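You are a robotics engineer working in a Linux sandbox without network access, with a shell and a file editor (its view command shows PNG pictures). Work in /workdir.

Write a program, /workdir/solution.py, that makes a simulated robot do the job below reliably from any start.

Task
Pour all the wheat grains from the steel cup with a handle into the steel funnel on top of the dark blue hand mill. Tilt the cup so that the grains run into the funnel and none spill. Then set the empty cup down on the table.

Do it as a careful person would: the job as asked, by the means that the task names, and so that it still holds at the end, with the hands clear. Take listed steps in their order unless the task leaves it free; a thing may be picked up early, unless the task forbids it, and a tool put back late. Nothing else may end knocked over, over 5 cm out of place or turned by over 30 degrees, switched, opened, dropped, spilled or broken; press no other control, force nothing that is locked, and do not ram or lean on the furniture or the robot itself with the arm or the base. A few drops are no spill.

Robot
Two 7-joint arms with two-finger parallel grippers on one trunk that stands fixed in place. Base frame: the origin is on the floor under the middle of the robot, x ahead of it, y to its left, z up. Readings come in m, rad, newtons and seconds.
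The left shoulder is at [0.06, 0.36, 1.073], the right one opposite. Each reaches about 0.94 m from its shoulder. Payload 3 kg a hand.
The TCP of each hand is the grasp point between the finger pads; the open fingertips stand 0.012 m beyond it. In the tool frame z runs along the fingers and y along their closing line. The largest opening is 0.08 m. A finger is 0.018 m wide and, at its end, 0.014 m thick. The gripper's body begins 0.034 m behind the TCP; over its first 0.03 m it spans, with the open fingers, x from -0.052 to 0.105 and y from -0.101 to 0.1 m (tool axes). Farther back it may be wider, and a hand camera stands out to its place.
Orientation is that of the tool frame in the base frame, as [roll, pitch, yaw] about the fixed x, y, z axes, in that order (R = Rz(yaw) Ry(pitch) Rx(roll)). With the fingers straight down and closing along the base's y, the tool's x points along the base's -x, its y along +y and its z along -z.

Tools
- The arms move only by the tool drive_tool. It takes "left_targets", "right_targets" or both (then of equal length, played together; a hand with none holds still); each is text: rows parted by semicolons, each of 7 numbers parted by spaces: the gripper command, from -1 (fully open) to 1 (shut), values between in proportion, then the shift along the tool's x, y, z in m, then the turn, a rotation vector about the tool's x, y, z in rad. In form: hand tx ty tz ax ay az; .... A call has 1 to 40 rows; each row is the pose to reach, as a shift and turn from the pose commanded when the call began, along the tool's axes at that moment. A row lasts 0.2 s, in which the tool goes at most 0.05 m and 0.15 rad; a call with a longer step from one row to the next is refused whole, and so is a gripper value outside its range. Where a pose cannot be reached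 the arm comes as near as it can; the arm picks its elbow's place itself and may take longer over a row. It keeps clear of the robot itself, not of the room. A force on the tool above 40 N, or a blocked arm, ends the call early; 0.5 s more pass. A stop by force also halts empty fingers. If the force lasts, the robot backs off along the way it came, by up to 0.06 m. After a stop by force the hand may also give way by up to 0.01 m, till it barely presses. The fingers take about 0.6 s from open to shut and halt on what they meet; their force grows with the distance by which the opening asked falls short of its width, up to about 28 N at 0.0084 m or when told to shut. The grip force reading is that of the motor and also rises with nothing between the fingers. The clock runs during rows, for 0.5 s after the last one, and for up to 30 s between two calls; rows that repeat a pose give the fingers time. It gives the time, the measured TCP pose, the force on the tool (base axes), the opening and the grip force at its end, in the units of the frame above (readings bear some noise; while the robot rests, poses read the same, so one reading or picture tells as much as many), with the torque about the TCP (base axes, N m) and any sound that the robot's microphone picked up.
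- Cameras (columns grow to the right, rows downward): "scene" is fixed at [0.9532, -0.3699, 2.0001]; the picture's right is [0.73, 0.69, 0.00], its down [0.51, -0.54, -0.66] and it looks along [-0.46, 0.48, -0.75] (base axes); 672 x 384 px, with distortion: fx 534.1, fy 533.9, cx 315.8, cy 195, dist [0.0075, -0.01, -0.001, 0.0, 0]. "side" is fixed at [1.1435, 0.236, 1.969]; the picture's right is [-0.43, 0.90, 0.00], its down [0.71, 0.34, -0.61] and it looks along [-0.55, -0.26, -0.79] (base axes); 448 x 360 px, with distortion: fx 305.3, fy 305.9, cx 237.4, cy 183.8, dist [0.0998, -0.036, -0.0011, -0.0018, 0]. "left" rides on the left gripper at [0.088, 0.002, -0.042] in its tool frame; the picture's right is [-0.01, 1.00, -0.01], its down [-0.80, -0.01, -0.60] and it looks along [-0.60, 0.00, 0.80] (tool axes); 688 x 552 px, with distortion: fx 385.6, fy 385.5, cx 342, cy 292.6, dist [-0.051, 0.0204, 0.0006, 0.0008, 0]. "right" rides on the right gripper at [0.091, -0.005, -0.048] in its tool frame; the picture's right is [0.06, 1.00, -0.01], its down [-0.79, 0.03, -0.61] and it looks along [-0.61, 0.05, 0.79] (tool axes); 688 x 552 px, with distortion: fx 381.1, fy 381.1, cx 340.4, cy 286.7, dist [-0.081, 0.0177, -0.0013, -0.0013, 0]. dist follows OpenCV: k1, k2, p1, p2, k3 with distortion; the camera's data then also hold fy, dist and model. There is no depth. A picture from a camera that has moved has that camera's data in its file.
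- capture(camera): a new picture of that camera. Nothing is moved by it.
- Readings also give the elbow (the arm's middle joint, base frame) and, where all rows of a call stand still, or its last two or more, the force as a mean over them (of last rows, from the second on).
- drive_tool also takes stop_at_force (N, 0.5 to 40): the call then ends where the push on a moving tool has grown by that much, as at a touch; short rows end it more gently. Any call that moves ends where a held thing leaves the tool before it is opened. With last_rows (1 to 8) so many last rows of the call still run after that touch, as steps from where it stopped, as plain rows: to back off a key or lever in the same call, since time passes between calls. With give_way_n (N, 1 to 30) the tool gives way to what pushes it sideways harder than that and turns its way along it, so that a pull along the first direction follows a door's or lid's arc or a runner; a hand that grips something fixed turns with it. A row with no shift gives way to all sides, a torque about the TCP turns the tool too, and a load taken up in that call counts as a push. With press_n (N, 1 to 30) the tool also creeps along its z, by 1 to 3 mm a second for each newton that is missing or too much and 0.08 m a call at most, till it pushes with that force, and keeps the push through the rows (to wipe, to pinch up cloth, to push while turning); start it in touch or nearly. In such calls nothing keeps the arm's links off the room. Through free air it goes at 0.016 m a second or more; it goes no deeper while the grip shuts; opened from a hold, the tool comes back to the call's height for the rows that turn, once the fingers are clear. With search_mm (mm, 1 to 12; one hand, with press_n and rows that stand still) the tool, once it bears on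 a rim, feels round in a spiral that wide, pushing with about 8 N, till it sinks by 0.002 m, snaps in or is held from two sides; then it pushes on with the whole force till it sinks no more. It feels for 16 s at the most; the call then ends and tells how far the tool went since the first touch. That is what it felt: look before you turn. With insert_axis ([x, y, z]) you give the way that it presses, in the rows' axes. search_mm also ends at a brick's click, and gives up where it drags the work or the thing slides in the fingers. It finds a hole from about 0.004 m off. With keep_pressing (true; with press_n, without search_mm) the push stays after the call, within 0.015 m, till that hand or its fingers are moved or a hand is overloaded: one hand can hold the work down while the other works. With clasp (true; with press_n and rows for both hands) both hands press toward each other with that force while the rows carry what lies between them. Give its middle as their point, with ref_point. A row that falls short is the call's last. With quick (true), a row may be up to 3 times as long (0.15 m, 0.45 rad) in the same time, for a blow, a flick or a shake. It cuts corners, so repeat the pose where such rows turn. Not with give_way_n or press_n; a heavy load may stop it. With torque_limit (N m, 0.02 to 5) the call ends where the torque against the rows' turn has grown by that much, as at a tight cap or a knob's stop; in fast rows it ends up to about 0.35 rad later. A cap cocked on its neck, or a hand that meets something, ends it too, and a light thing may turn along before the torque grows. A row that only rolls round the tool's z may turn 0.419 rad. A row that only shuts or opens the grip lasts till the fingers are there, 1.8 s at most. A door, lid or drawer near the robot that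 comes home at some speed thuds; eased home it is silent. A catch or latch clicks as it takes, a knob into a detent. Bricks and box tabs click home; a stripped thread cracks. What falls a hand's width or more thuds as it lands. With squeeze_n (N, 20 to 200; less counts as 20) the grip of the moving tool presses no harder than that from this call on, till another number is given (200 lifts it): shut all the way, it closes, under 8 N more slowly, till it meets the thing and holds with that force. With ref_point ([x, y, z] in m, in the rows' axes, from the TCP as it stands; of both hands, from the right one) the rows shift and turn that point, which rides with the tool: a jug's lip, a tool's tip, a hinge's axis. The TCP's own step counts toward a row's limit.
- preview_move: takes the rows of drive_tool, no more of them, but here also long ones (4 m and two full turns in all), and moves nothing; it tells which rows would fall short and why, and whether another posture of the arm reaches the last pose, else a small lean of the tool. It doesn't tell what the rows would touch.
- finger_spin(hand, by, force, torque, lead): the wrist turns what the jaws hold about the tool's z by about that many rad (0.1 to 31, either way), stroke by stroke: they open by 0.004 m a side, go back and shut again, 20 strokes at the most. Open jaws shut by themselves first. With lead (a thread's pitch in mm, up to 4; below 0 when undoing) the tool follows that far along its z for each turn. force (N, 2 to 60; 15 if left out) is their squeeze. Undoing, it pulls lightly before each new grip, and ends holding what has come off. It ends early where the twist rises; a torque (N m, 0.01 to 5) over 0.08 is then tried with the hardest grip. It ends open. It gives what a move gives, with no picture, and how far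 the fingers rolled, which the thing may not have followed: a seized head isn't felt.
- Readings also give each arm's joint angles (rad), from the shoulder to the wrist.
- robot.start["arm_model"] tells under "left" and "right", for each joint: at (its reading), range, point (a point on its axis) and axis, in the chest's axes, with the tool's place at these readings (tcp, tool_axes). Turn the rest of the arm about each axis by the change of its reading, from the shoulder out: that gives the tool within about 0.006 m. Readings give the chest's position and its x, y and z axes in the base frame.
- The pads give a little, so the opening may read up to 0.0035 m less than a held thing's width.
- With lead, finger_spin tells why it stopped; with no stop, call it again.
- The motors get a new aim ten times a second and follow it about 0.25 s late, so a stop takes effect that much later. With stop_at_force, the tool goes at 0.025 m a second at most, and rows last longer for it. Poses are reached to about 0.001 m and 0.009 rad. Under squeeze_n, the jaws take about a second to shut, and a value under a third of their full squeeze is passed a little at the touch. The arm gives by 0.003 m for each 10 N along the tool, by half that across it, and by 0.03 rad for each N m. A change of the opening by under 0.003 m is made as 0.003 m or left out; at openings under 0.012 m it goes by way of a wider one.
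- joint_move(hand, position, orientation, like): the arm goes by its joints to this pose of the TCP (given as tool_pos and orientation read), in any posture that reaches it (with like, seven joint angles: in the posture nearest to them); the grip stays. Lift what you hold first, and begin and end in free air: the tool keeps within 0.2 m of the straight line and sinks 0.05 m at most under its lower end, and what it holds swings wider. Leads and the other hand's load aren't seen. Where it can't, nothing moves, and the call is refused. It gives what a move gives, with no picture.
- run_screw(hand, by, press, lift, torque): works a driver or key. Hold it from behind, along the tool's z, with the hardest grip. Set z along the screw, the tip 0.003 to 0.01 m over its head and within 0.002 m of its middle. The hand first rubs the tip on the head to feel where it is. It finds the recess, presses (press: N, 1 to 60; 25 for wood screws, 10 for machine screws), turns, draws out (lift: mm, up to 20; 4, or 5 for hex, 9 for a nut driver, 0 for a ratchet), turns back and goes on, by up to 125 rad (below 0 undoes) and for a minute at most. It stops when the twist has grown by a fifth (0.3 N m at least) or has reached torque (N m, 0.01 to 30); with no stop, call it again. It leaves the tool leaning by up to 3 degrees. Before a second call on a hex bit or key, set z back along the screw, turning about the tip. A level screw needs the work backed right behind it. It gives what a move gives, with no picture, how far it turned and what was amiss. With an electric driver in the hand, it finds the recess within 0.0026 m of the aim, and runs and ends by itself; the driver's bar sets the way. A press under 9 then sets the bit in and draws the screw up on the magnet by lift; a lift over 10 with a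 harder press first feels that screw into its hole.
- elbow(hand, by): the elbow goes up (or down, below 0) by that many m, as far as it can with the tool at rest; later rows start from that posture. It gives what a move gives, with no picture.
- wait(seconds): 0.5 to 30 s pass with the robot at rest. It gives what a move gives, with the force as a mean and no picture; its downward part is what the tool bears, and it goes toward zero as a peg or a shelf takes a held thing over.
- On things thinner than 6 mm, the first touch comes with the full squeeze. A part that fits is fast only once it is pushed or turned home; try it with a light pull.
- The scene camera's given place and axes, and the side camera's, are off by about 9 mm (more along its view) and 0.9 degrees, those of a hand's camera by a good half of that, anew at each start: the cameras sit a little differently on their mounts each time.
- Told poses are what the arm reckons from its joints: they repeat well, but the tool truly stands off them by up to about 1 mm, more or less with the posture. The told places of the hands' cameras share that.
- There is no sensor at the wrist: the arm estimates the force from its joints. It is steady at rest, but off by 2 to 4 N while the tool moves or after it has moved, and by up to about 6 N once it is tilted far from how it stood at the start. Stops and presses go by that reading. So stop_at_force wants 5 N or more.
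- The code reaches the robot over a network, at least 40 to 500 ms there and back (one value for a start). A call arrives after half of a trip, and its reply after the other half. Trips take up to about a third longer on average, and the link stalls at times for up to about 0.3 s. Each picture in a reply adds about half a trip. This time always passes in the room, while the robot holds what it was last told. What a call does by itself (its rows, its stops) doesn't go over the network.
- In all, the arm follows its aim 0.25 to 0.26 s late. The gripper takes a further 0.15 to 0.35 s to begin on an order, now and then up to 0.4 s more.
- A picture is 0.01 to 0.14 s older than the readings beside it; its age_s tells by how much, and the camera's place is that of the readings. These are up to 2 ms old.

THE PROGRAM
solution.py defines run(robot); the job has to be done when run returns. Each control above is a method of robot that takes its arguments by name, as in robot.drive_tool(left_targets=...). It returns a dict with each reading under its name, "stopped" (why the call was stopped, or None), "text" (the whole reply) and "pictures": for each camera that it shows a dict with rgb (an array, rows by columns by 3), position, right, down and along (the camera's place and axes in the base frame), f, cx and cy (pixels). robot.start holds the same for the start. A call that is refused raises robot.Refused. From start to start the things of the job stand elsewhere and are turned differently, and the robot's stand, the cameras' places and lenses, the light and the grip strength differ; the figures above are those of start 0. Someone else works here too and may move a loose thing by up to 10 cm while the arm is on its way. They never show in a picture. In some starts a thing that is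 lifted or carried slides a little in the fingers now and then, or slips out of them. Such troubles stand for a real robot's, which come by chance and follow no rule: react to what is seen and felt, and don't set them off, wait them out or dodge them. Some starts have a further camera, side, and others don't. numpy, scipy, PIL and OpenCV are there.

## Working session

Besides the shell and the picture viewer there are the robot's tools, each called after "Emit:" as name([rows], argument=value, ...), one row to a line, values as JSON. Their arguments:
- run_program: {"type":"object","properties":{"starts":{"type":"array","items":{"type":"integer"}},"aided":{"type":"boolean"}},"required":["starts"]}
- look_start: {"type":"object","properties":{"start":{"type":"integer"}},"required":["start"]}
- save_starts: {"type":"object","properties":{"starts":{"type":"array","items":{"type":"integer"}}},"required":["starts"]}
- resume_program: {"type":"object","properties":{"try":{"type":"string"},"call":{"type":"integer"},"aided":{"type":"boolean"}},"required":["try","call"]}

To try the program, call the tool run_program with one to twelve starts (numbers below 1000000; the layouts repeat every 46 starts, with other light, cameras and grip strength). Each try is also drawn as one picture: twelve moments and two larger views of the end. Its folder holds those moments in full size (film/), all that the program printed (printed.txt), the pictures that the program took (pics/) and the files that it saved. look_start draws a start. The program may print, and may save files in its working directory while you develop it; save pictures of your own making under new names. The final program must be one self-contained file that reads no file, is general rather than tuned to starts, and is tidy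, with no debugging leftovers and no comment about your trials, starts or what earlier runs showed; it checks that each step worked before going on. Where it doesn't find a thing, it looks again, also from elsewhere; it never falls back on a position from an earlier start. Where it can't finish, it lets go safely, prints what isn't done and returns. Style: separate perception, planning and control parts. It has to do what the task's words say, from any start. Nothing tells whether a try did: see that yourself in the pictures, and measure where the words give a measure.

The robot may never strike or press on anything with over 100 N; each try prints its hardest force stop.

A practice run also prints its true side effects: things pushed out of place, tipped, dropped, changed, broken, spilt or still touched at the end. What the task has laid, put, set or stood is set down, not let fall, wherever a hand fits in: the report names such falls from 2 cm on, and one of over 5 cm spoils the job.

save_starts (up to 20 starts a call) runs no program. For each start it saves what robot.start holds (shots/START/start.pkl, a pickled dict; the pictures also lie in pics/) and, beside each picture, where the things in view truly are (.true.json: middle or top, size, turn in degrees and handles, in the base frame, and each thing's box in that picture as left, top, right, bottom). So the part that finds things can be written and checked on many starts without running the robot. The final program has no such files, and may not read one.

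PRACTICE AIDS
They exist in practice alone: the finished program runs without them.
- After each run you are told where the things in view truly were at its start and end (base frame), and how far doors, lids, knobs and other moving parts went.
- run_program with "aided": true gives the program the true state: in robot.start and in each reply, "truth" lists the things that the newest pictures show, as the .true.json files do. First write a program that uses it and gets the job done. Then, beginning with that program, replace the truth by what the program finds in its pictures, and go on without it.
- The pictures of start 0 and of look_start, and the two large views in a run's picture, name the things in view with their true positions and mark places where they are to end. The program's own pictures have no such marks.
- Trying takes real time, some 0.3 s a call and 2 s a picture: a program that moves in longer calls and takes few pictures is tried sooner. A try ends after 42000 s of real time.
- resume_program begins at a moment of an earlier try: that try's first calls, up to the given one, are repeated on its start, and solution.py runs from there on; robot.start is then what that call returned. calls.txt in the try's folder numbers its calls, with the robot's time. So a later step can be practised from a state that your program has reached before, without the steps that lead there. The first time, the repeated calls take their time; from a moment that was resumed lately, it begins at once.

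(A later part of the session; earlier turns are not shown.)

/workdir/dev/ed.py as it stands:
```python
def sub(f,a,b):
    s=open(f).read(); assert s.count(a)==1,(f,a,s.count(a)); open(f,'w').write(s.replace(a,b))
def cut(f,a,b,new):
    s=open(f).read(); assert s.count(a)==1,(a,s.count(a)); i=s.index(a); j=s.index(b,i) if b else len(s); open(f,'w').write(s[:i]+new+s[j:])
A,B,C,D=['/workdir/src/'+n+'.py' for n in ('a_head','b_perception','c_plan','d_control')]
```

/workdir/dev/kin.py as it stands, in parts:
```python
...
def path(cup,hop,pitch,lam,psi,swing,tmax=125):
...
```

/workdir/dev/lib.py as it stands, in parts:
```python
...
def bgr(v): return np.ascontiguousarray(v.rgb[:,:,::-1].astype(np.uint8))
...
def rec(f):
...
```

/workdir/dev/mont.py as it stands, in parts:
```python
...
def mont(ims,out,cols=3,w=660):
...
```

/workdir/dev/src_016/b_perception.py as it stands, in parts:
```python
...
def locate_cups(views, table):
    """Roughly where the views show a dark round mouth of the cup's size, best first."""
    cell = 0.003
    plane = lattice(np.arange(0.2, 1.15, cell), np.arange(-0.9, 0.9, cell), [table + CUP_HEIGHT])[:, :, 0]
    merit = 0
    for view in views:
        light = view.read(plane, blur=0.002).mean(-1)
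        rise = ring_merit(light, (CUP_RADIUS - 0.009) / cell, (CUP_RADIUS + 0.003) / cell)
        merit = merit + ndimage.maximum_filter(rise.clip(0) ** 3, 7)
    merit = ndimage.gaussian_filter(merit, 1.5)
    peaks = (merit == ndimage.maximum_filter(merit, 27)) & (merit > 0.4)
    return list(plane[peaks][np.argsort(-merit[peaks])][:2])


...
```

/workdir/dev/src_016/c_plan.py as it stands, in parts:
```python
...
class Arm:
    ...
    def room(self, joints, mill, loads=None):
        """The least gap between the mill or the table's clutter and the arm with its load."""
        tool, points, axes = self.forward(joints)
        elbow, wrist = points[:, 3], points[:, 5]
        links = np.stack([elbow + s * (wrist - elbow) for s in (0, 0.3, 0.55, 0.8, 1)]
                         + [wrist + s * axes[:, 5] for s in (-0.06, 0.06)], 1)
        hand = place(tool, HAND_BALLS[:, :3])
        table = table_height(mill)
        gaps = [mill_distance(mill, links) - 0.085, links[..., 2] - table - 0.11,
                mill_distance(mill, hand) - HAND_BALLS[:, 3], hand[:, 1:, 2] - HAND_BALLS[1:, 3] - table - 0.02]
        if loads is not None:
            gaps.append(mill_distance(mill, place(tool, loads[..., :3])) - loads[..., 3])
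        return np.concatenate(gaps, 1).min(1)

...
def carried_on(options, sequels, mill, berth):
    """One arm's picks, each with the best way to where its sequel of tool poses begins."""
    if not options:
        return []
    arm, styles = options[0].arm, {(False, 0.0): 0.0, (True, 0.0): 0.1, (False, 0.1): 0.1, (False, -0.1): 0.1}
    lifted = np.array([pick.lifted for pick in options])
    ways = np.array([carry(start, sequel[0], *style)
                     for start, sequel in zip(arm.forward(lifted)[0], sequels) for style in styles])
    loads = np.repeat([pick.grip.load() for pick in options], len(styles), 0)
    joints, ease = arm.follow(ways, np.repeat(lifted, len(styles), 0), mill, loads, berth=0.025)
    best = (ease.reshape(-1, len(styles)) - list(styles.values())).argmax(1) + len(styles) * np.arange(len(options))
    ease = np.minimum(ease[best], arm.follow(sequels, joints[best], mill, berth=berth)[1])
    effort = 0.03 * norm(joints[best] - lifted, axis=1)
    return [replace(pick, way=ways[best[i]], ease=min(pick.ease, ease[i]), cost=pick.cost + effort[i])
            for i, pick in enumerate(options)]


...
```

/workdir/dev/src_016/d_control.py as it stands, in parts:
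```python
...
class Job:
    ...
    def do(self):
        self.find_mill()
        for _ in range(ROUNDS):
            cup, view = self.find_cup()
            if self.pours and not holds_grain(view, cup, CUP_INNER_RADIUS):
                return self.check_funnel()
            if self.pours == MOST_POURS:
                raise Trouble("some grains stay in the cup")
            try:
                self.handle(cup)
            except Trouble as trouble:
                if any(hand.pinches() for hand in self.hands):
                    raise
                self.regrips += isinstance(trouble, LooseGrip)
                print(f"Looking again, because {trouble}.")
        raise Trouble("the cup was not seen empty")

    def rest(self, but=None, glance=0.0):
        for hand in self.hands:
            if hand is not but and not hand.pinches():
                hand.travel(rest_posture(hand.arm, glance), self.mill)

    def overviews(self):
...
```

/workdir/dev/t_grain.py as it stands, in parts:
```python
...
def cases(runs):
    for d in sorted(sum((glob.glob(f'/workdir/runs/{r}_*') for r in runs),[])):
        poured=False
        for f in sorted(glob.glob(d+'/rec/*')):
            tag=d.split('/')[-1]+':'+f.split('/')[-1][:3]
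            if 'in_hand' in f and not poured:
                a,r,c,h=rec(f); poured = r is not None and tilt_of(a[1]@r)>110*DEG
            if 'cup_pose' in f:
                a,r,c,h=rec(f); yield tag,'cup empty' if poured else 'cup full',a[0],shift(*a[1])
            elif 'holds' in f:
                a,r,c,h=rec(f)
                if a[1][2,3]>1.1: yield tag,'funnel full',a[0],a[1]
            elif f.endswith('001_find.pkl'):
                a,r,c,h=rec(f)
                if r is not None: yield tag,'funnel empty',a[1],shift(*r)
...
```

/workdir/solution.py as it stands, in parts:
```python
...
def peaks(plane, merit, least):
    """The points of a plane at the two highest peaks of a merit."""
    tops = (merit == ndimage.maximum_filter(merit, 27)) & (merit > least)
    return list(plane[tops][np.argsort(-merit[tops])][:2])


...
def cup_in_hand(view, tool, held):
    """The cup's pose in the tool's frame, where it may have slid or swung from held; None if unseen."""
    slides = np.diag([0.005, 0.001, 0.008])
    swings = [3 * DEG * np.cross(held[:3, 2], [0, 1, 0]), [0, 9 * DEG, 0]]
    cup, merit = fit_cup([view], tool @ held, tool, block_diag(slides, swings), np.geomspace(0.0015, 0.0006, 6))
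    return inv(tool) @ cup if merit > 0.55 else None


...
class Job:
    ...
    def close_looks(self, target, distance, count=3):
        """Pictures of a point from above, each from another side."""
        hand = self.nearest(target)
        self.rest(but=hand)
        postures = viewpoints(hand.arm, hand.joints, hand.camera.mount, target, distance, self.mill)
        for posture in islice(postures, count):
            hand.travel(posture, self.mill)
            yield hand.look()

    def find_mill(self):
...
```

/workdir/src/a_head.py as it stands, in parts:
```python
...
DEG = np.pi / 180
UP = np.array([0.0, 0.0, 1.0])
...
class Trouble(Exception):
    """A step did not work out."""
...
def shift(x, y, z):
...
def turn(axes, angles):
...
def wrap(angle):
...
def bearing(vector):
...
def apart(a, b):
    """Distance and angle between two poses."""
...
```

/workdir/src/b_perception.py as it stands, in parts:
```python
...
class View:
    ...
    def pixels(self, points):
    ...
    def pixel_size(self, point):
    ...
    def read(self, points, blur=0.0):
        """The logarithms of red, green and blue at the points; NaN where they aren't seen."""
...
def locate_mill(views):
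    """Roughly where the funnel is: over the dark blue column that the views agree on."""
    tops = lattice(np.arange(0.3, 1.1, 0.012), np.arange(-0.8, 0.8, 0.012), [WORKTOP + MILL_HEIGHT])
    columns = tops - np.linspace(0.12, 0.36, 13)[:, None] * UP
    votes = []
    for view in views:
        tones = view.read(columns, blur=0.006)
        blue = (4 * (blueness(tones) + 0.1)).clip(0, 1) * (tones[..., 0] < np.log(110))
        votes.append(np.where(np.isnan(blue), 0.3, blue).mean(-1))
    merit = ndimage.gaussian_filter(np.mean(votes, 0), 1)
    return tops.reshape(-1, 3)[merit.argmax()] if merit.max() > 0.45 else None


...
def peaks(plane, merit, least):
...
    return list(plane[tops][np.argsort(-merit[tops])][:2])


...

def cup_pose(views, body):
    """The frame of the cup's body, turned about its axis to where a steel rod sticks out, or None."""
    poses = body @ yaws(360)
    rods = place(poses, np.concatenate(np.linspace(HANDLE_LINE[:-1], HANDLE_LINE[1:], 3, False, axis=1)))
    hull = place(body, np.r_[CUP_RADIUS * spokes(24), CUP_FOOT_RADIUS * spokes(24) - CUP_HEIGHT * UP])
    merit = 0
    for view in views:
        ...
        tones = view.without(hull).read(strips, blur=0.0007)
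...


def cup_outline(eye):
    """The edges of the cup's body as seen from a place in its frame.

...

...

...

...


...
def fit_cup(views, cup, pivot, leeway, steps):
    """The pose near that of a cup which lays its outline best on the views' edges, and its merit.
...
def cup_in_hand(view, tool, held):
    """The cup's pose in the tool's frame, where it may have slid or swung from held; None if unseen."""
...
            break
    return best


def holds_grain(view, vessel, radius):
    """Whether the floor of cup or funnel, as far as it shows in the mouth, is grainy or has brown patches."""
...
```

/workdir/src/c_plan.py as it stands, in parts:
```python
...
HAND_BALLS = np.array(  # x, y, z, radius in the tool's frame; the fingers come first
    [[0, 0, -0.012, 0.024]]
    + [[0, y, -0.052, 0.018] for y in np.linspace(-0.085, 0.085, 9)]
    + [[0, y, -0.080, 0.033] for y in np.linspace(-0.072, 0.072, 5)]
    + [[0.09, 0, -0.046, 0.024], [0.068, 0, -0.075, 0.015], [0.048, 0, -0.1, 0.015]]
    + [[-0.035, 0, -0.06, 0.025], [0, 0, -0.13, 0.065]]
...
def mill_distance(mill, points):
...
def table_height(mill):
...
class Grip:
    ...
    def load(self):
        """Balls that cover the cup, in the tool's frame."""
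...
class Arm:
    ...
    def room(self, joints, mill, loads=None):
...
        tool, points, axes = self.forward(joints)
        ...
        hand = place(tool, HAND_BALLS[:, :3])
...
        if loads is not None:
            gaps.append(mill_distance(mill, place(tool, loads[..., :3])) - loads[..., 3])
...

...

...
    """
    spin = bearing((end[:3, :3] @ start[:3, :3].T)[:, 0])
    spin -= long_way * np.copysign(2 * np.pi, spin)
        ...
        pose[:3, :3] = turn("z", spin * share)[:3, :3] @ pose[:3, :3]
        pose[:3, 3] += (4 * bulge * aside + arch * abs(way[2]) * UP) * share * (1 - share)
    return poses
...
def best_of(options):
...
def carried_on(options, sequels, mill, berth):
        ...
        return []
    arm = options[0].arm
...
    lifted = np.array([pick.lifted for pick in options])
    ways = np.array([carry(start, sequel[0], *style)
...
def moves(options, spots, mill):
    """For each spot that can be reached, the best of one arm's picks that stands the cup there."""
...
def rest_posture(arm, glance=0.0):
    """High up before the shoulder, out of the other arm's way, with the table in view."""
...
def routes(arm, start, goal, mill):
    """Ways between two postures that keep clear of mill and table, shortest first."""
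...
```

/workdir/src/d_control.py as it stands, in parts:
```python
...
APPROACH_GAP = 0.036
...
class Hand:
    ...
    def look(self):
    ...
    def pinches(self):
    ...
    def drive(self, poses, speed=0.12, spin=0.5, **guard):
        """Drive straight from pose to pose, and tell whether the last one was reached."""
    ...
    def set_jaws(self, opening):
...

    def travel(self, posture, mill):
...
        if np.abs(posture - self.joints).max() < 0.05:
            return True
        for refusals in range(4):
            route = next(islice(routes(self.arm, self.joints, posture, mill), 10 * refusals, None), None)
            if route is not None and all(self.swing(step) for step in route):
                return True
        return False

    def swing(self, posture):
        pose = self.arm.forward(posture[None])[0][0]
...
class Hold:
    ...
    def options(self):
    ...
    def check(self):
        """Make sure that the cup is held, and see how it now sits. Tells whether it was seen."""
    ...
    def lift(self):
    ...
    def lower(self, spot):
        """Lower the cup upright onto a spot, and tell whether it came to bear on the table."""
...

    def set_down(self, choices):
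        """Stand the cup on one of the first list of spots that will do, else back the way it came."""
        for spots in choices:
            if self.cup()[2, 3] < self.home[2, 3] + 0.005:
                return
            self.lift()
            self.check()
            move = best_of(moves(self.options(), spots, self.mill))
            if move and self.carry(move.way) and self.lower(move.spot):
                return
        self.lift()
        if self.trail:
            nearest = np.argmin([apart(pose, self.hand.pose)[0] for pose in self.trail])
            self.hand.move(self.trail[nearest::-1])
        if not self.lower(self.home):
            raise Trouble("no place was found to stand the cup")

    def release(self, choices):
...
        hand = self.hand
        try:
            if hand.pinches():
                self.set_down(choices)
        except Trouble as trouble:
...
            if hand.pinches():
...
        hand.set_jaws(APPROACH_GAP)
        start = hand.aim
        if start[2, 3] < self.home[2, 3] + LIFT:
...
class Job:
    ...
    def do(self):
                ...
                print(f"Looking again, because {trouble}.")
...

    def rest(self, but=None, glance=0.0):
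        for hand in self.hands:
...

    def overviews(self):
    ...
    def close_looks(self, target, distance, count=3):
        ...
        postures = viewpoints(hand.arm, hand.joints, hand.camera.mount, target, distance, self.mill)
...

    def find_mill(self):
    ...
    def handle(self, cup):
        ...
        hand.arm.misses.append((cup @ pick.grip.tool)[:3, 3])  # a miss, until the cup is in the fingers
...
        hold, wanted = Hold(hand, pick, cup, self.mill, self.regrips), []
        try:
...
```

View /workdir/viz/m.png

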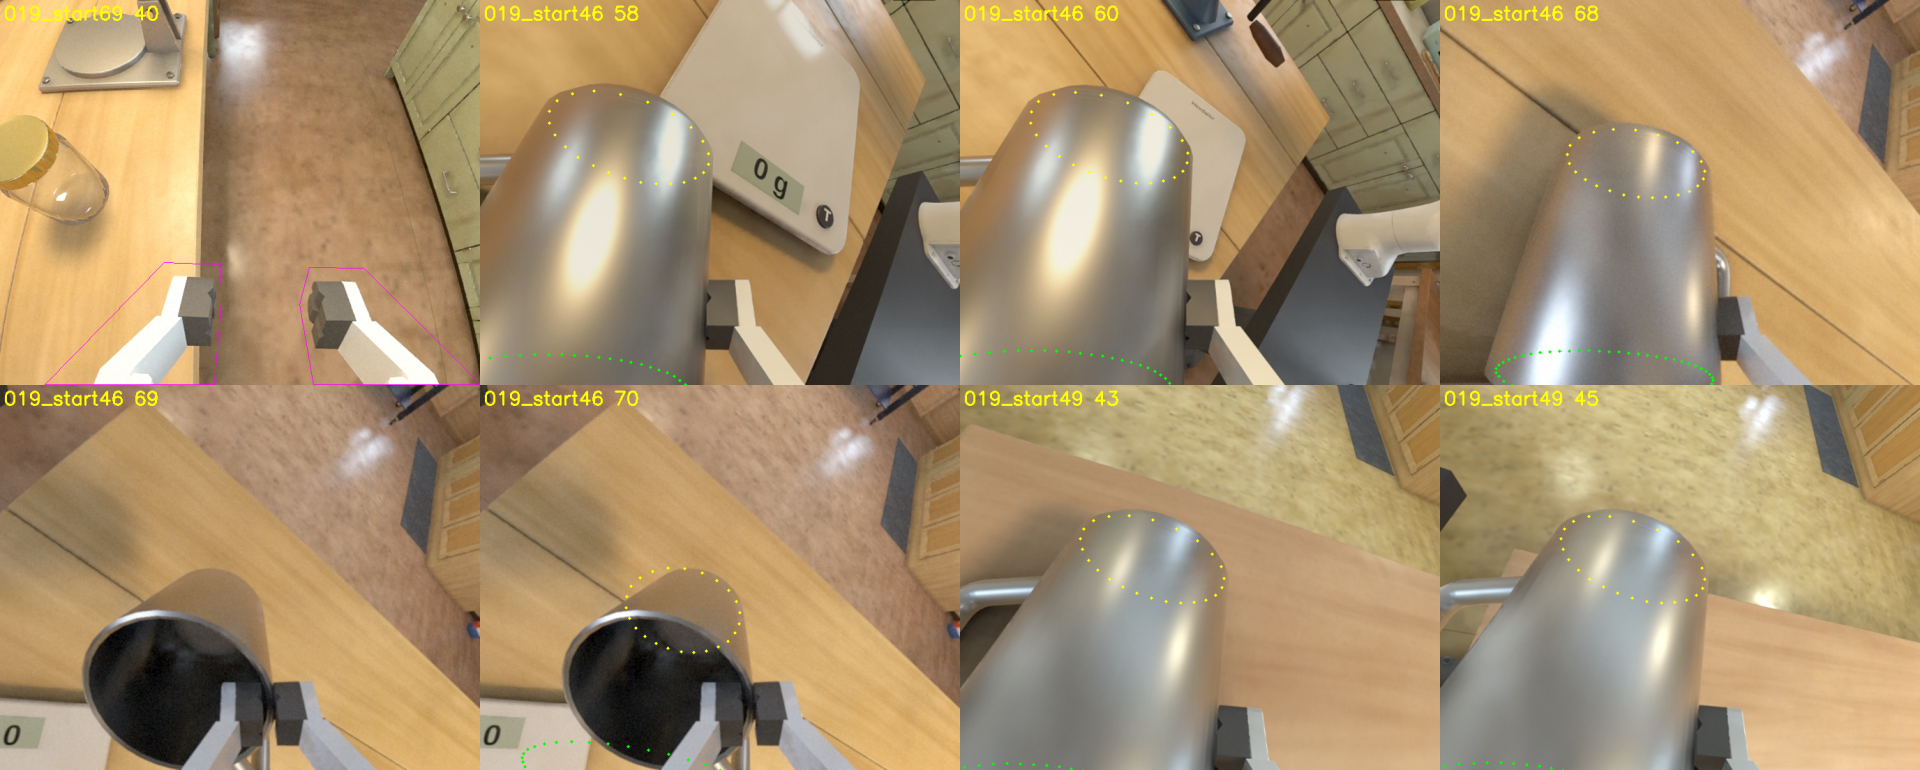

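```bash
cd /workdir && python3 - <<'E'
import sys; sys.path.insert(0,'dev')
from ed import *
cut(B,"    slides = np.diag([0.005","def holds_grain",'''    leeway = block_diag(np.diag([0.005, 0.001, 0.008]), [3 * DEG * np.cross(held[:3, 2], [0, 1, 0]), [0, 9 * DEG, 0]])
    best, best_merit = None, 0.58
    for swing in np.array([0, 25, -25, 50, -50, 75, -75]) * DEG:
        cup, merit = fit_cup([view], tool @ turn("y", swing) @ held, tool, leeway, np.geomspace(0.0015, 0.0006, 6))
        merit -= 0.1 * bool(swing)
        if merit > best_merit:
            best, best_merit = inv(tool) @ cup, merit
        if best_merit > 0.66:
            break
    return best


''')
sub(C,'''"""The least gap between the mill or the table's clutter and the arm with its load."""''','''"""The least gap between the arm with its load and the mill, the table or a shoulder."""''')
cut(C,"        table = table_height(mill)\n        gaps","        if loads is not None",'''        table, radii = table_height(mill), HAND_BALLS[:, 3]
        from_shoulder = np.maximum(np.abs(hand) - np.abs(self.shoulder), [-1, -1, 0])
        gaps = [mill_distance(mill, links) - 0.085, links[..., 2] - table - 0.11, mill_distance(mill, hand) - radii,
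                (hand[..., 2] - radii - table)[:, 1:], norm(from_shoulder, axis=-1) - radii - 0.13]
''')
cut(C,"def carry(start","    spin = bearing(",'''def carry(start, end, long_way, bulge, arch, count=10):
    """Tool poses that take the cup from one pose to another, turning it about the vertical.

    The way bows out to its left by bulge. With an arch of -1 it keeps low, with 1 high.
    """
''')
sub(C,"abs(way[2]) * UP)","arch * abs(way[2]) * UP)")
sub(C,"    arm, styles = options[0].arm, {(False, 0.0): 0.0, (True, 0.0): 0.1, (False, 0.1): 0.1, (False, -0.1): 0.1}\n",
"""    arm = options[0].arm
    styles = {(False, 0, -1): 0, (False, 0, 0): 0.03, (False, 0, 1): 0.06,
              (True, 0, 1): 0.15, (False, 0.1, 1): 0.15, (False, -0.1, 1): 0.15}
""")
cut(D,"    def travel(self","    def swing",'''    def travel(self, posture, mill):
        """Go through free air to a posture, and tell whether it was reached."""
        if np.abs(posture - self.joints).max() < 0.05:
            return True
        for refusals in range(4):
            route = next(islice(routes(self.arm, self.joints, posture, mill), 10 * refusals, None), None)
            if route is not None and all(self.swing(step) for step in route):
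                return True
        return False

''')
sub(D,'''            if hand is not but and not hand.pinches():
                hand.travel(rest_posture(hand.arm, glance), self.mill)
''','''            if hand is not but and not hand.travel(rest_posture(hand.arm, glance), self.mill):
                raise Trouble(f"the {hand.name} arm found no free way to its rest")
''')
sub(D,'''        for posture in islice(postures, count):
            hand.travel(posture, self.mill)
            yield hand.look()
''','''        return islice((hand.look() for posture in islice(postures, 8) if hand.travel(posture, self.mill)), count)
''')
sub(D,'''        hand.travel(pick.ready, self.mill)
''','''        if not hand.travel(pick.ready, self.mill):
            raise Trouble(f"the {hand.name} arm found no free way to the cup")
''')
cut(D,"    def set_down(self","        hand.set_jaws(APPROACH_GAP)\n        start",'''    def set_down(self, choices):
        """Stand the cup on one of the first list of spots that will do, else back the way it came."""
        for spots in choices:
            if self.cup()[2, 3] < self.home[2, 3] + 0.005:
                return
            self.lift()
            self.check()
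            move = best_of(moves(self.options(), spots, self.mill))
            if move and self.carry(move.way) and self.lower(move.spot):
                return
        self.lift()
        if self.trail:
            nearest = np.argmin([apart(pose, self.hand.pose)[0] for pose in self.trail])
            self.hand.move(self.trail[nearest::-1])
        if not self.lower(self.home):
            raise Trouble("no place was found to stand the cup")

    def release(self, choices):
        """Set the cup down if it is held, at worst on whatever is below it; then open and back away."""
        hand = self.hand
        try:
            if hand.pinches():
                self.set_down(choices)
        except Trouble as trouble:
            print(f"While setting the cup down: {trouble}.")
            if hand.pinches():
                hand.drive([shift(0, 0, table_height(self.mill) - hand.pose[2, 3]) @ hand.aim], stop_at_force=6)
''')
sub(D,'''                if any(hand.pinches() for hand in self.hands):
                    raise
''','')
sub(D,'raise Trouble("the cup was not seen empty")','raise Trouble("the cup was not seen standing empty on the table")')
sub(B,'''    """The points of a plane at the two highest peaks of a merit."""
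    tops = (merit == ndimage.maximum_filter(merit, 27)) & (merit > least)
''','''    """The points of a plane at the two highest peaks of a merit, as far as the arms reach."""
    tops = (merit == ndimage.maximum_filter(merit, 27)) & (merit > least) & (plane[..., 0] < 0.95)
''')
E
grep -n "1.15" src/b_perception.py; sed -i 's/np.arange(0.2, 1.15,/np.arange(0.2, 1.05,/' src/b_perception.py; dev/py dev/t_hand.py 019_start46 019_start49; cat dev/t_plan.py; dev/build.sh
```

```text
134:    plane = lattice(np.arange(0.2, 1.15, cell), np.arange(-0.9, 0.9, cell), [table + CUP_HEIGHT])[:, :, 0]
145:    plane = lattice(np.arange(0.2, 1.15, 0.005), np.arange(-0.9, 0.9, 0.005), [table + CUP_RADIUS])[:, :, 0]
019_start46:011  25 23 23 24 25 24
019_start46:026  27 21 21 21 21 21
019_start46:041  27 23 23 23 23 21 22
019_start46:058  21 20 20
019_start46:068  14 -4 -4 -4 -4 -4 -4 -5 -5 -10 -9 -9
019_start49:011  28 25 25 27 26 26
019_start49:026  30 22 23 23 20 23 23
019_start49:043  21 22 22(+3°#45) 19 20 20
none 0 tilt [0.5 1.9 2.8 3.1] centre [2.1 4.4 5.1 5.3] 0.27s each
from lib import *
def d(p): return p and '%s ease %.2f cost %.2f side %2d pitch %d ang %d'%(p.arm.name[0],p.ease,p.cost,p.grip.side,round(np.arcsin(-p.grip.tool[2,2])/DEG),round(-p.grip.side*bearing(p.grip.tool[:3,3])/DEG)%360)+(' drop %.3f'%p.grip.pouring(TILTS[-4:-1])[1].max() if p.spot is None else ' spot %s'%p.spot[:2,3].round(2))
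for i in map(int,sys.argv[1:]):
    s,cup,mill=shot(i); arms=[Arm(s,n) for n in HANDS]; table=bare_table(start_views(s)['left'],mill)
    t=time.time(); p=plan(arms,arms[1],cup,mill,table,0.2); t=time.time()-t
    print('%2d %4.1fs'%(i,t),d(p),'=>' if p and p.spot is not None else '',d(plan_pour(arms[1],p.spot,mill)) if p and p.spot is not None else '', '(direct: %s)'%d(plan_pour(arms[1],cup,mill)) if p and p.spot is not None else '',flush=True)
1275 solution.py
```

Emit:
run_program(starts=[92,93,94,95,96,97,98,99,100,101,102,103], aided=true)

```text
start 92: the program ran to its end; ended at 205 s after 99 calls; force stops 0; side effects: none; picture: runs/020_start92/film.png
truly, at the start (base frame, m): cup of wheat middle [0.795, 0.213, 0.907], turned -48.0 degrees; grain mill's hopper middle [0.749, -0.159, 1.182], turned 3.0 degrees
truly, at the end (base frame, m): cup of wheat middle [0.733, 0.09, 0.907], turned -61.0 degrees; grain mill's hopper middle [0.749, -0.159, 1.182], turned 3.0 degrees
truly, parts that move: grain mill crank turns from 0 (shut) to 360 (open) degrees: 0 at the start, 0 to 0 on the way, 0 at the end; burr screw turns from 0 (shut) to 90 (open) degrees: 0 at the start, 0 to 0 on the way, 0 at the end; kitchen scale tare button slides from 0 (shut) to 2 (open) mm: -0 at the start, -0 to -0 on the way, -0 at the end; grain mill crank grip turns from 0 (shut) to 360 (open) degrees: 0 at the start, 0 to 0 on the way, 0 at the end
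The wheat is in the funnel and the empty cup stands on the table.

start 93: the program ran to its end; ended at 167 s after 94 calls; force stops 0; side effects: none; picture: runs/020_start93/film.png
truly, at the start (base frame, m): cup of wheat middle [0.784, 0.361, 0.899], turned -145.0 degrees; grain mill's hopper middle [0.706, -0.183, 1.175], turned -6.0 degrees
truly, at the end (base frame, m): cup of wheat middle [0.475, -0.006, 0.899], turned -60.0 degrees; grain mill's hopper middle [0.706, -0.183, 1.175], turned -6.0 degrees
truly, parts that move: grain mill crank turns from 0 (shut) to 360 (open) degrees: 0 at the start, 0 to 0 on the way, 0 at the end; burr screw turns from 0 (shut) to 90 (open) degrees: 0 at the start, 0 to 0 on the way, 0 at the end; kitchen scale tare button slides from 0 (shut) to 2 (open) mm: -0 at the start, -0 to -0 on the way, -0 at the end; grain mill crank grip turns from 0 (shut) to 360 (open) degrees: 0 at the start, 0 to 0 on the way, 0 at the end
The wheat is in the funnel and the empty cup stands on the table.

start 94: the program ran to its end; ended at 131 s after 64 calls; force stops 0; side effects: none; picture: runs/020_start94/film.png
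truly, at the start (base frame, m): cup of wheat middle [0.619, 0.157, 0.897], turned -86.0 degrees; grain mill's hopper middle [0.67, -0.147, 1.172], turned 1.0 degrees
truly, at the end (base frame, m): cup of wheat middle [0.62, 0.157, 0.897], turned -83.0 degrees; grain mill's hopper middle [0.67, -0.147, 1.172], turned 1.0 degrees
truly, parts that move: grain mill crank turns from 0 (shut) to 360 (open) degrees: 0 at the start, 0 to 0 on the way, 0 at the end; burr screw turns from 0 (shut) to 90 (open) degrees: 0 at the start, 0 to 0 on the way, 0 at the end; kitchen scale tare button slides from 0 (shut) to 2 (open) mm: -0 at the start, -0 to -0 on the way, -0 at the end; grain mill crank grip turns from 0 (shut) to 360 (open) degrees: 0 at the start, 0 to 0 on the way, 0 at the end
The wheat is in the funnel and the empty cup stands on the table.

start 95: the program ran to its end; ended at 213 s after 89 calls; force stops 0; side effects: none; picture: runs/020_start95/film.png
truly, at the start (base frame, m): cup of wheat middle [0.683, 0.231, 0.908], turned 67.0 degrees; grain mill's hopper middle [0.753, -0.345, 1.183], turned 3.0 degrees
truly, at the end (base frame, m): cup of wheat middle [0.456, 0.175, 0.908], turned -121.0 degrees; grain mill's hopper middle [0.753, -0.345, 1.183], turned 3.0 degrees
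truly, parts that move: grain mill crank turns from 0 (shut) to 360 (open) degrees: 0 at the start, 0 to 0 on the way, 0 at the end; burr screw turns from 0 (shut) to 90 (open) degrees: 0 at the start, 0 to 0 on the way, 0 at the end; kitchen scale tare button slides from 0 (shut) to 2 (open) mm: -0 at the start, -0 to -0 on the way, -0 at the end; table right north drawer slides from 0 (shut) to 288 (open) mm: 0 at the start, 0 to 0 on the way, 0 at the end; grain mill crank grip turns from 0 (shut) to 360 (open) degrees: 0 at the start, 0 to 0 on the way, 0 at the end
The wheat is in the funnel and the empty cup stands on the table.

start 96: the program ran to its end; ended at 182 s after 85 calls; force stops 0; side effects: none; picture: runs/020_start96/film.png
truly, at the start (base frame, m): cup of wheat middle [0.775, 0.228, 0.893], turned -15.0 degrees; grain mill's hopper middle [0.61, -0.265, 1.168], turned -41.0 degrees
truly, at the end (base frame, m): cup of wheat middle [0.444, -0.078, 0.893], turned -1.0 degrees; grain mill's hopper middle [0.61, -0.265, 1.168], turned -41.0 degrees
truly, parts that move: grain mill crank turns from 0 (shut) to 360 (open) degrees: 0 at the start, 0 to 0 on the way, 0 at the end; kitchen scale tare button slides from 0 (shut) to 2 (open) mm: -0 at the start, -0 to -0 on the way, -0 at the end; grain mill crank grip turns from 0 (shut) to 360 (open) degrees: 0 at the start, 0 to 0 on the way, 0 at the end; burr screw turns from 0 (shut) to 90 (open) degrees: 0 at the start, 0 to 0 on the way, 0 at the end; table left south drawer slides from 0 (shut) to 288 (open) mm: 0 at the start, 0 to 0 on the way, 0 at the end
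The wheat is in the funnel and the empty cup stands on the table.

start 97: the program ran to its end; ended at 183 s after 99 calls; force stops 0; side effects: none; picture: runs/020_start97/film.png
truly, at the start (base frame, m): cup of wheat middle [0.704, 0.084, 0.904], turned -44.0 degrees; grain mill's hopper middle [0.735, -0.132, 1.179], turned 1.0 degrees
truly, at the end (base frame, m): cup of wheat middle [0.496, 0.326, 0.904], turned -32.0 degrees; grain mill's hopper middle [0.735, -0.132, 1.179], turned 1.0 degrees
truly, parts that move: grain mill crank turns from 0 (shut) to 360 (open) degrees: 0 at the start, 0 to 0 on the way, 0 at the end; burr screw turns from 0 (shut) to 90 (open) degrees: 0 at the start, 0 to 0 on the way, 0 at the end; grain mill crank grip turns from 0 (shut) to 360 (open) degrees: 0 at the start, 0 to 0 on the way, 0 at the end; kitchen scale tare button slides from 0 (shut) to 2 (open) mm: -0 at the start, -0 to -0 on the way, -0 at the end; table left south drawer slides from 0 (shut) to 288 (open) mm: 0 at the start, 0 to 0 on the way, 0 at the end
The wheat is in the funnel and the empty cup stands on the table.

start 98: the program ran to its end; ended at 191 s after 93 calls; force stops 0; side effects: none; picture: runs/020_start98/film.png
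truly, at the start (base frame, m): cup of wheat middle [0.864, 0.299, 0.899], turned -62.0 degrees; grain mill's hopper middle [0.717, -0.139, 1.174], turned 5.0 degrees
truly, at the end (base frame, m): cup of wheat middle [0.437, -0.081, 0.899], turned -119.0 degrees; grain mill's hopper middle [0.717, -0.139, 1.174], turned 5.0 degrees
truly, parts that move: grain mill crank turns from 0 (shut) to 360 (open) degrees: 0 at the start, 0 to 0 on the way, 0 at the end; burr screw turns from 0 (shut) to 90 (open) degrees: 0 at the start, 0 to 0 on the way, 0 at the end; kitchen scale tare button slides from 0 (shut) to 2 (open) mm: -0 at the start, -0 to -0 on the way, -0 at the end; grain mill crank grip turns from 0 (shut) to 360 (open) degrees: 0 at the start, 0 to 0 on the way, 0 at the end
The wheat is in the funnel and the empty cup stands on the table.

start 99: the program ran to its end; ended at 191 s after 91 calls; force stops 0; side effects: none; picture: runs/020_start99/film.png
truly, at the start (base frame, m): cup of wheat middle [0.793, 0.36, 0.911], turned -66.0 degrees; grain mill's hopper middle [0.715, -0.257, 1.186], turned -5.0 degrees
truly, at the end (base frame, m): cup of wheat middle [0.631, -0.065, 0.911], turned -121.0 degrees; grain mill's hopper middle [0.715, -0.257, 1.186], turned -5.0 degrees
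truly, parts that move: burr screw turns from 0 (shut) to 90 (open) degrees: 0 at the start, 0 to 0 on the way, 0 at the end; grain mill crank turns from 0 (shut) to 360 (open) degrees: 0 at the start, 0 to 0 on the way, 0 at the end; kitchen scale tare button slides from 0 (shut) to 2 (open) mm: -0 at the start, -0 to -0 on the way, -0 at the end; table right north drawer slides from 0 (shut) to 288 (open) mm: 0 at the start, 0 to 0 on the way, 0 at the end; grain mill crank grip turns from 0 (shut) to 360 (open) degrees: 0 at the start, 0 to 0 on the way, 0 at the end
The wheat is in the funnel and the empty cup stands on the table.

start 100: the program ran to its end; ended at 141 s after 67 calls; force stops 0; side effects: none; picture: runs/020_start100/film.png
truly, at the start (base frame, m): cup of wheat middle [0.675, 0.248, 0.899], turned 76.0 degrees; grain mill's hopper middle [0.667, -0.213, 1.174], turned 5.0 degrees
truly, at the end (base frame, m): cup of wheat middle [0.673, 0.249, 0.899], turned 77.0 degrees; grain mill's hopper middle [0.667, -0.213, 1.174], turned 5.0 degrees
truly, parts that move: burr screw turns from 0 (shut) to 90 (open) degrees: 0 at the start, 0 to 0 on the way, 0 at the end; grain mill crank turns from 0 (shut) to 360 (open) degrees: 0 at the start, 0 to 0 on the way, 0 at the end; kitchen scale tare button slides from 0 (shut) to 2 (open) mm: -0 at the start, -0 to -0 on the way, -0 at the end; grain mill crank grip turns from 0 (shut) to 360 (open) degrees: 0 at the start, 0 to 0 on the way, 0 at the end
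The wheat is in the funnel and the empty cup stands on the table.

start 101: the program ran to its end; ended at 259 s after 122 calls; force stops 0; side effects: none; picture: runs/020_start101/film.png
truly, at the start (base frame, m): cup of wheat middle [0.694, 0.121, 0.893], turned 9.0 degrees; grain mill's hopper middle [0.666, -0.1, 1.168], turned 5.0 degrees
truly, at the end (base frame, m): cup of wheat middle [0.382, 0.264, 0.893], turned -96.0 degrees; grain mill's hopper middle [0.666, -0.1, 1.168], turned 5.0 degrees
truly, parts that move: grain mill crank turns from 0 (shut) to 360 (open) degrees: 0 at the start, 0 to 0 on the way, 0 at the end; burr screw turns from 0 (shut) to 90 (open) degrees: 0 at the start, 0 to 0 on the way, 0 at the end; kitchen scale tare button slides from 0 (shut) to 2 (open) mm: -0 at the start, -0 to -0 on the way, -0 at the end; grain mill crank grip turns from 0 (shut) to 360 (open) degrees: 0 at the start, 0 to 0 on the way, 0 at the end; table left south drawer slides from 0 (shut) to 288 (open) mm: 0 at the start, 0 to 0 on the way, 0 at the end; table right north drawer slides from 0 (shut) to 288 (open) mm: 0 at the start, 0 to 0 on the way, 0 at the end
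Looking again, because the cup has slid toward the fingertips.
The wheat is in the funnel and the empty cup stands on the table.

start 102: the program ran to its end; ended at 200 s after 98 calls; force stops 0; side effects: none; picture: runs/020_start102/film.png
truly, at the start (base frame, m): cup of wheat middle [0.819, -0.043, 0.901], turned -175.0 degrees; grain mill's hopper middle [0.691, -0.177, 1.176], turned -6.0 degrees
truly, at the end (base frame, m): cup of wheat middle [0.508, 0.289, 0.901], turned -30.0 degrees; grain mill's hopper middle [0.691, -0.177, 1.176], turned -6.0 degrees
truly, parts that move: grain mill crank turns from 0 (shut) to 360 (open) degrees: 0 at the start, 0 to 0 on the way, 0 at the end; burr screw turns from 0 (shut) to 90 (open) degrees: 0 at the start, 0 to 0 on the way, 0 at the end; grain mill crank grip turns from 0 (shut) to 360 (open) degrees: 0 at the start, 0 to 0 on the way, 0 at the end; kitchen scale tare button slides from 0 (shut) to 2 (open) mm: -0 at the start, -0 to -0 on the way, -0 at the end; table left south drawer slides from 0 (shut) to 288 (open) mm: 0 at the start, 0 to 0 on the way, 0 at the end
The wheat is in the funnel and the empty cup stands on the table.

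start 103: the program ran to its end; ended at 123 s after 62 calls; force stops 0; side effects: none; picture: runs/020_start103/film.png
truly, at the start (base frame, m): cup of wheat middle [0.372, 0.157, 0.902], turned -156.0 degrees; grain mill's hopper middle [0.661, -0.249, 1.177], turned 4.0 degrees
truly, at the end (base frame, m): cup of wheat middle [0.371, 0.158, 0.902], turned -155.0 degrees; grain mill's hopper middle [0.661, -0.249, 1.177], turned 4.0 degrees
truly, parts that move: grain mill crank turns from 0 (shut) to 360 (open) degrees: 0 at the start, 0 to 0 on the way, 0 at the end; kitchen scale tare button slides from 0 (shut) to 2 (open) mm: -0 at the start, -0 to -0 on the way, -0 at the end; grain mill crank grip turns from 0 (shut) to 360 (open) degrees: 0 at the start, 0 to 0 on the way, 0 at the end
The wheat is in the funnel and the empty cup stands on the table.
```

```bash
cd /workdir && cp -r src dev/src_020; python3 dev/digest.py 020 | cut -c1-200; cat > dev/v_end.py <<'E'
from lib import *
ims=[]
for d in sorted(sum((glob.glob(f'runs/{r}_*') for r in sys.argv[1:]),[]),key=lambda d:int(d.split('start')[-1])):
    for f in sorted(glob.glob(d+'/rec/*holds_grain*'))[-2:]:
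        (v,p,r),_,_,_=rec(f); u=v.pixels(p[None,:3,3])[0].astype(int); R=int(1.25*r/v.pixel_size(p[:3,3]))
        im=np.pad(bgr(v),((R,R),(R,R),(0,0)))[u[1]:u[1]+2*R,u[0]:u[0]+2*R]; im=cv2.resize(((im/255)**0.55*255).astype(np.uint8),(240,240),interpolation=cv2.INTER_CUBIC)
        cv2.putText(im,d.split('start')[-1],(3,18),0,0.6,(0,255,255),2); ims.append(im)
mont(ims,'viz/m.png',8,240)
E
dev/py dev/v_end.py 020
```

```text
== 020_start92 OK  F[-1.8  1.  -1.6]
   left ease 1.00 cost 0.37 side -1 pitch 79 ang 164 spot [0.724 0.112 0.947] :: g2.8 27 27 27 28 27 27
   right ease 0.98 cost 0.08 side -1 pitch 79 ang 200 POUR :: g2.8 29 29 28 30 28 27 28 28 29 29 29 yawerr 3#43
   min room 0.016
== 020_start93 OK  F[-0.7 -1.8 -2. ]
   left ease 1.00 cost 0.38 side -1 pitch 79 ang 236 spot [0.464 0.016 0.94 ] :: g2.9 26 26 27 27 27 27
   right ease 1.00 cost 0.07 side -1 pitch 79 ang 200 POUR :: g2.9 29 29 29 28 27 27 28 29 29 29 28
   min room 0.017
== 020_start94 OK  F[ 0.2 -0.2 -1.1] yawerr 3#6
   right ease 1.00 cost 0.09 side -1 pitch 79 ang 200 POUR :: g2.9 26 26 27 26 26 27 27 27 27 27 26 yawerr 3#26 yawerr 4#28
   min room 0.019
== 020_start95 OK  F[-1.5  1.9 -1.8]
   left ease 1.00 cost 0.34 side 1 pitch 79 ang 164 spot [0.468 0.196 0.948] :: g3.0 26 26 26 27 26 26
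   right ease 1.00 cost 0.09 side -1 pitch 79 ang 200 POUR :: g3.0 28 28 28 28 27 27 27 27 27 28 28 yawerr 4#43
   min room 0.016
== 020_start96 OK  F[ 2.5 -1.4 -0.1]
   left ease 1.00 cost 0.33 side -1 pitch 79 ang 164 spot [ 0.42  -0.076  0.935] :: g3.0 27 27 27 28 28 28
   right ease 1.00 cost 0.11 side 1 pitch 79 ang 200 POUR :: g3.0 27 26 25 g2.7 26 27 g3.0 28 g2.7 28 26 26 26 27 yawerr 3#43
   min room 0.018
== 020_start97 OK  F[-2.2 -0.6 -0.5]
   left ease 1.00 cost 0.38 side 1 pitch 70 ang 200 spot [0.476 0.34  0.946] :: g3.0 24 24 24 24 25 25
   right ease 1.00 cost 0.09 side -1 pitch 79 ang 200 POUR :: g2.7 27 g3.0 22 22 g2.7 22 22 g3.0 22 g2.7 22 21 22 22 22 yawerr -3#43
   min room 0.017
== 020_start98 OK  F[-3.6  0.7 -1. ]
   left ease 1.00 cost 0.30 side 1 pitch 79 ang 128 spot [ 0.448 -0.06   0.94 ] :: g2.9 26 26 26 27 27 26
   right ease 1.00 cost 0.08 side -1 pitch 79 ang 200 POUR :: g3.0 29 29 28 28 27 27 27 28 29 g2.9 28 29
   min room 0.016
== 020_start99 OK  F[-3.  -3.9  0.4]
   left ease 1.00 cost 0.29 side 1 pitch 79 ang 128 spot [ 0.64  -0.044  0.953] :: g2.9 28 28 28 28 28 28
   right ease 1.00 cost 0.08 side -1 pitch 79 ang 200 POUR :: g2.9 29 28 29 29 29 28 28 29 29 29 g2.8 29
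   min room 0.017
== 020_start100 OK  F[-2.3 -0.4 -0.2]
   right ease 1.00 cost 0.46 side -1 pitch 62 ang 56 POUR :: g3.4 18 19(+3°#12) g3.0 19 19 18 18 18 20 18 19 19 yawerr -4#28
   min room 0.018
== 020_start101 Looking again, because the cup has slid toward the fingertips. OK  REFUSED _move it found no way there; nothing moved F[-2.5  0.8  2.3] yawerr 3#6
   left ease 1.00 cost 0.47 side 1 pitch 62 ang 200 spot [0.384 0.288 0.937] :: g3.6 19 g2.8 14 14 14 15 15 yawerr -3#21
   right ease 1.00 cost 0.09 side -1 pitch 79 ang 200 POUR :: g3.1 29 g2.8 22 22 20 22 22 23 yawerr -3#37
   right ease 1.00 cost 0.10 side -1 pitch 79 ang 200 POUR :: g3.1 28 27 g2.8 30 29 28 27 27 32(+4°#49) 28 28 29
   min room 0.018
== 020_start102 OK  F[-2.4  2.6  0.4]
   left ease 1.00 cost 0.67 side -1 pitch 54 ang 236 spot [0.488 0.3   0.943] :: g3.5 14 14 14 15 16 16
   right ease 0.97 cost 0.09 side -1 pitch 79 ang 200 POUR :: g2.7 26 26 26 26 26 27 27 27 26 25 27
   min room 0.017
== 020_start103 OK  F[-0.4 -2.7 -1.4]
   right ease 1.00 cost 0.09 side -1 pitch 79 ang 200 POUR :: g2.8 27 27 27 26 25 27 27 27 27 26 27 yawerr 4#28
   min room 0.018
```

View /workdir/viz/m.png

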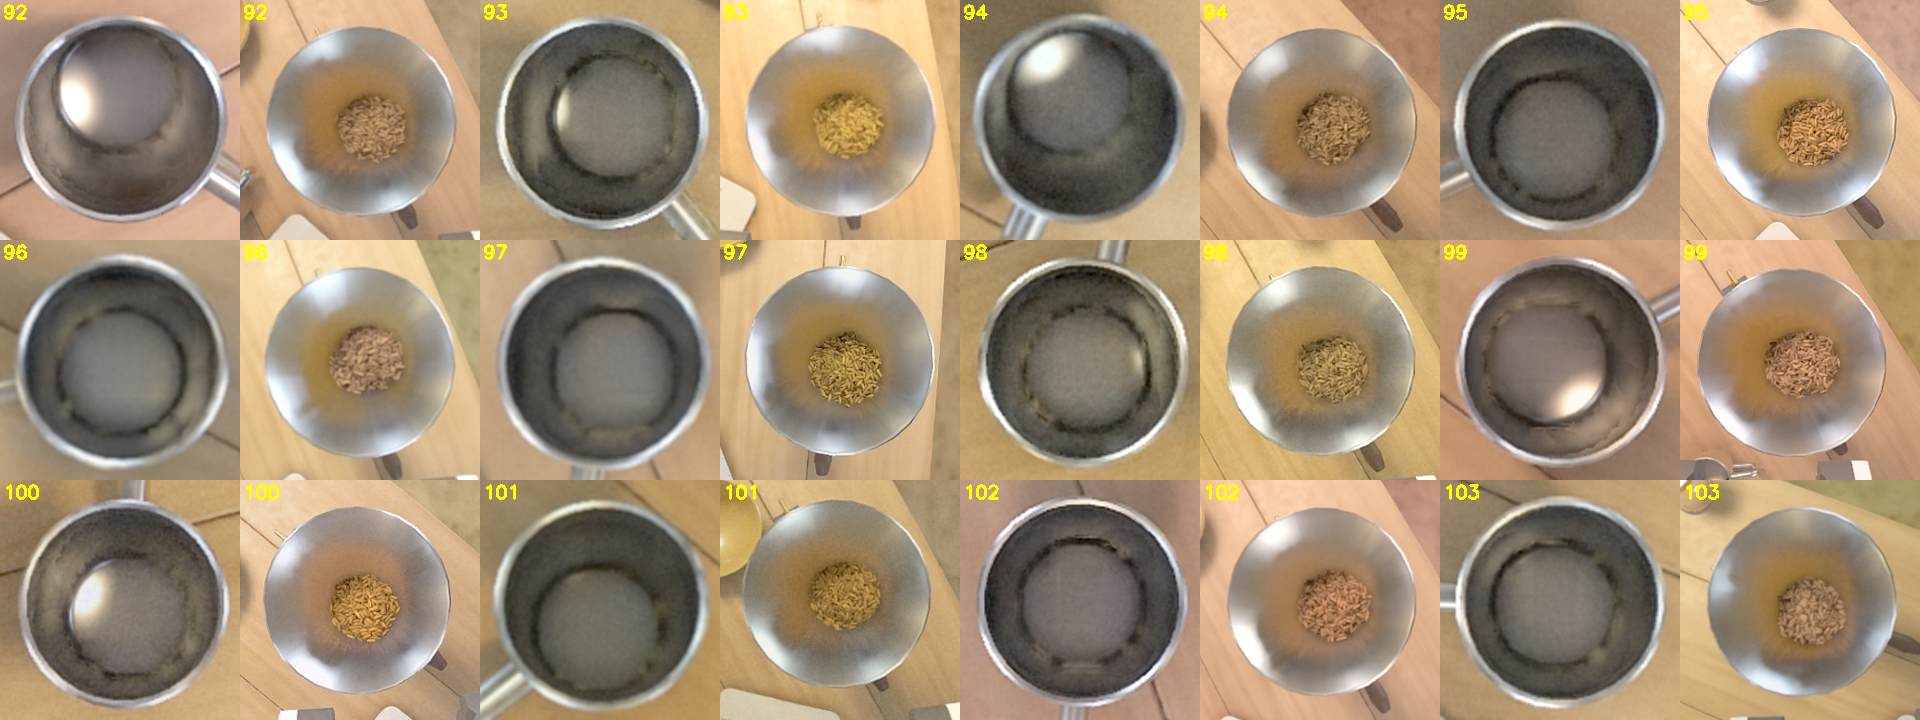

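```bash
cd /workdir && cat > dev/t_yaw.py <<'E'
from lib import *
import lib,inspect
M=[]
src=open('src/b_perception.py').read(); i=src.index('def cup_pose'); j=src.index('def cup_outline')
exec(src[i:j].replace('    merit = ndimage.gaussian','    M.append(merit)\n    merit = ndimage.gaussian'))
R=[]
for f in sorted(sum((glob.glob(f'/workdir/runs/{r}*/rec/*cup_pose*') for r in sys.argv[1:]),[])):
    a,r,c,h=rec(f)
    if not c or c['tilt']>3: continue
    if isinstance(a[0],View): a=[[a[0]],shift(*a[1])]
    cup_pose(*a); row=[]
    for s in (1.5,2.5,3.5):
        m=ndimage.gaussian_filter1d(M[-1],s,mode='wrap'); far=np.abs(wrap((np.arange(360)-c['yaw'])*DEG))>20*DEG
        row+=[abs(wrap(m.argmax()*DEG-c['yaw']*DEG)/DEG),m[~far].max(),m[far].max()]
    R.append(row)
print(len(R)); print(np.percentile(R,[0,2,10,50,75,90,98,100],axis=0).round(2).T)
E
dev/py dev/t_yaw.py 020 019
```

```text
85
[[0.   0.   0.   1.   2.   3.   4.   5.  ]
 [0.48 0.52 0.66 0.87 0.92 0.95 0.96 0.97]
 [0.06 0.07 0.09 0.13 0.16 0.18 0.24 0.25]
 [0.   0.   0.   1.   2.   3.   4.   4.  ]
 [0.45 0.5  0.6  0.77 0.83 0.86 0.88 0.88]
 [0.06 0.06 0.08 0.12 0.15 0.18 0.22 0.24]
 [0.   0.   0.   1.   2.   3.   4.   4.  ]
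 [0.42 0.46 0.55 0.67 0.73 0.76 0.77 0.78]
 [0.05 0.06 0.07 0.11 0.14 0.16 0.2  0.24]]
```

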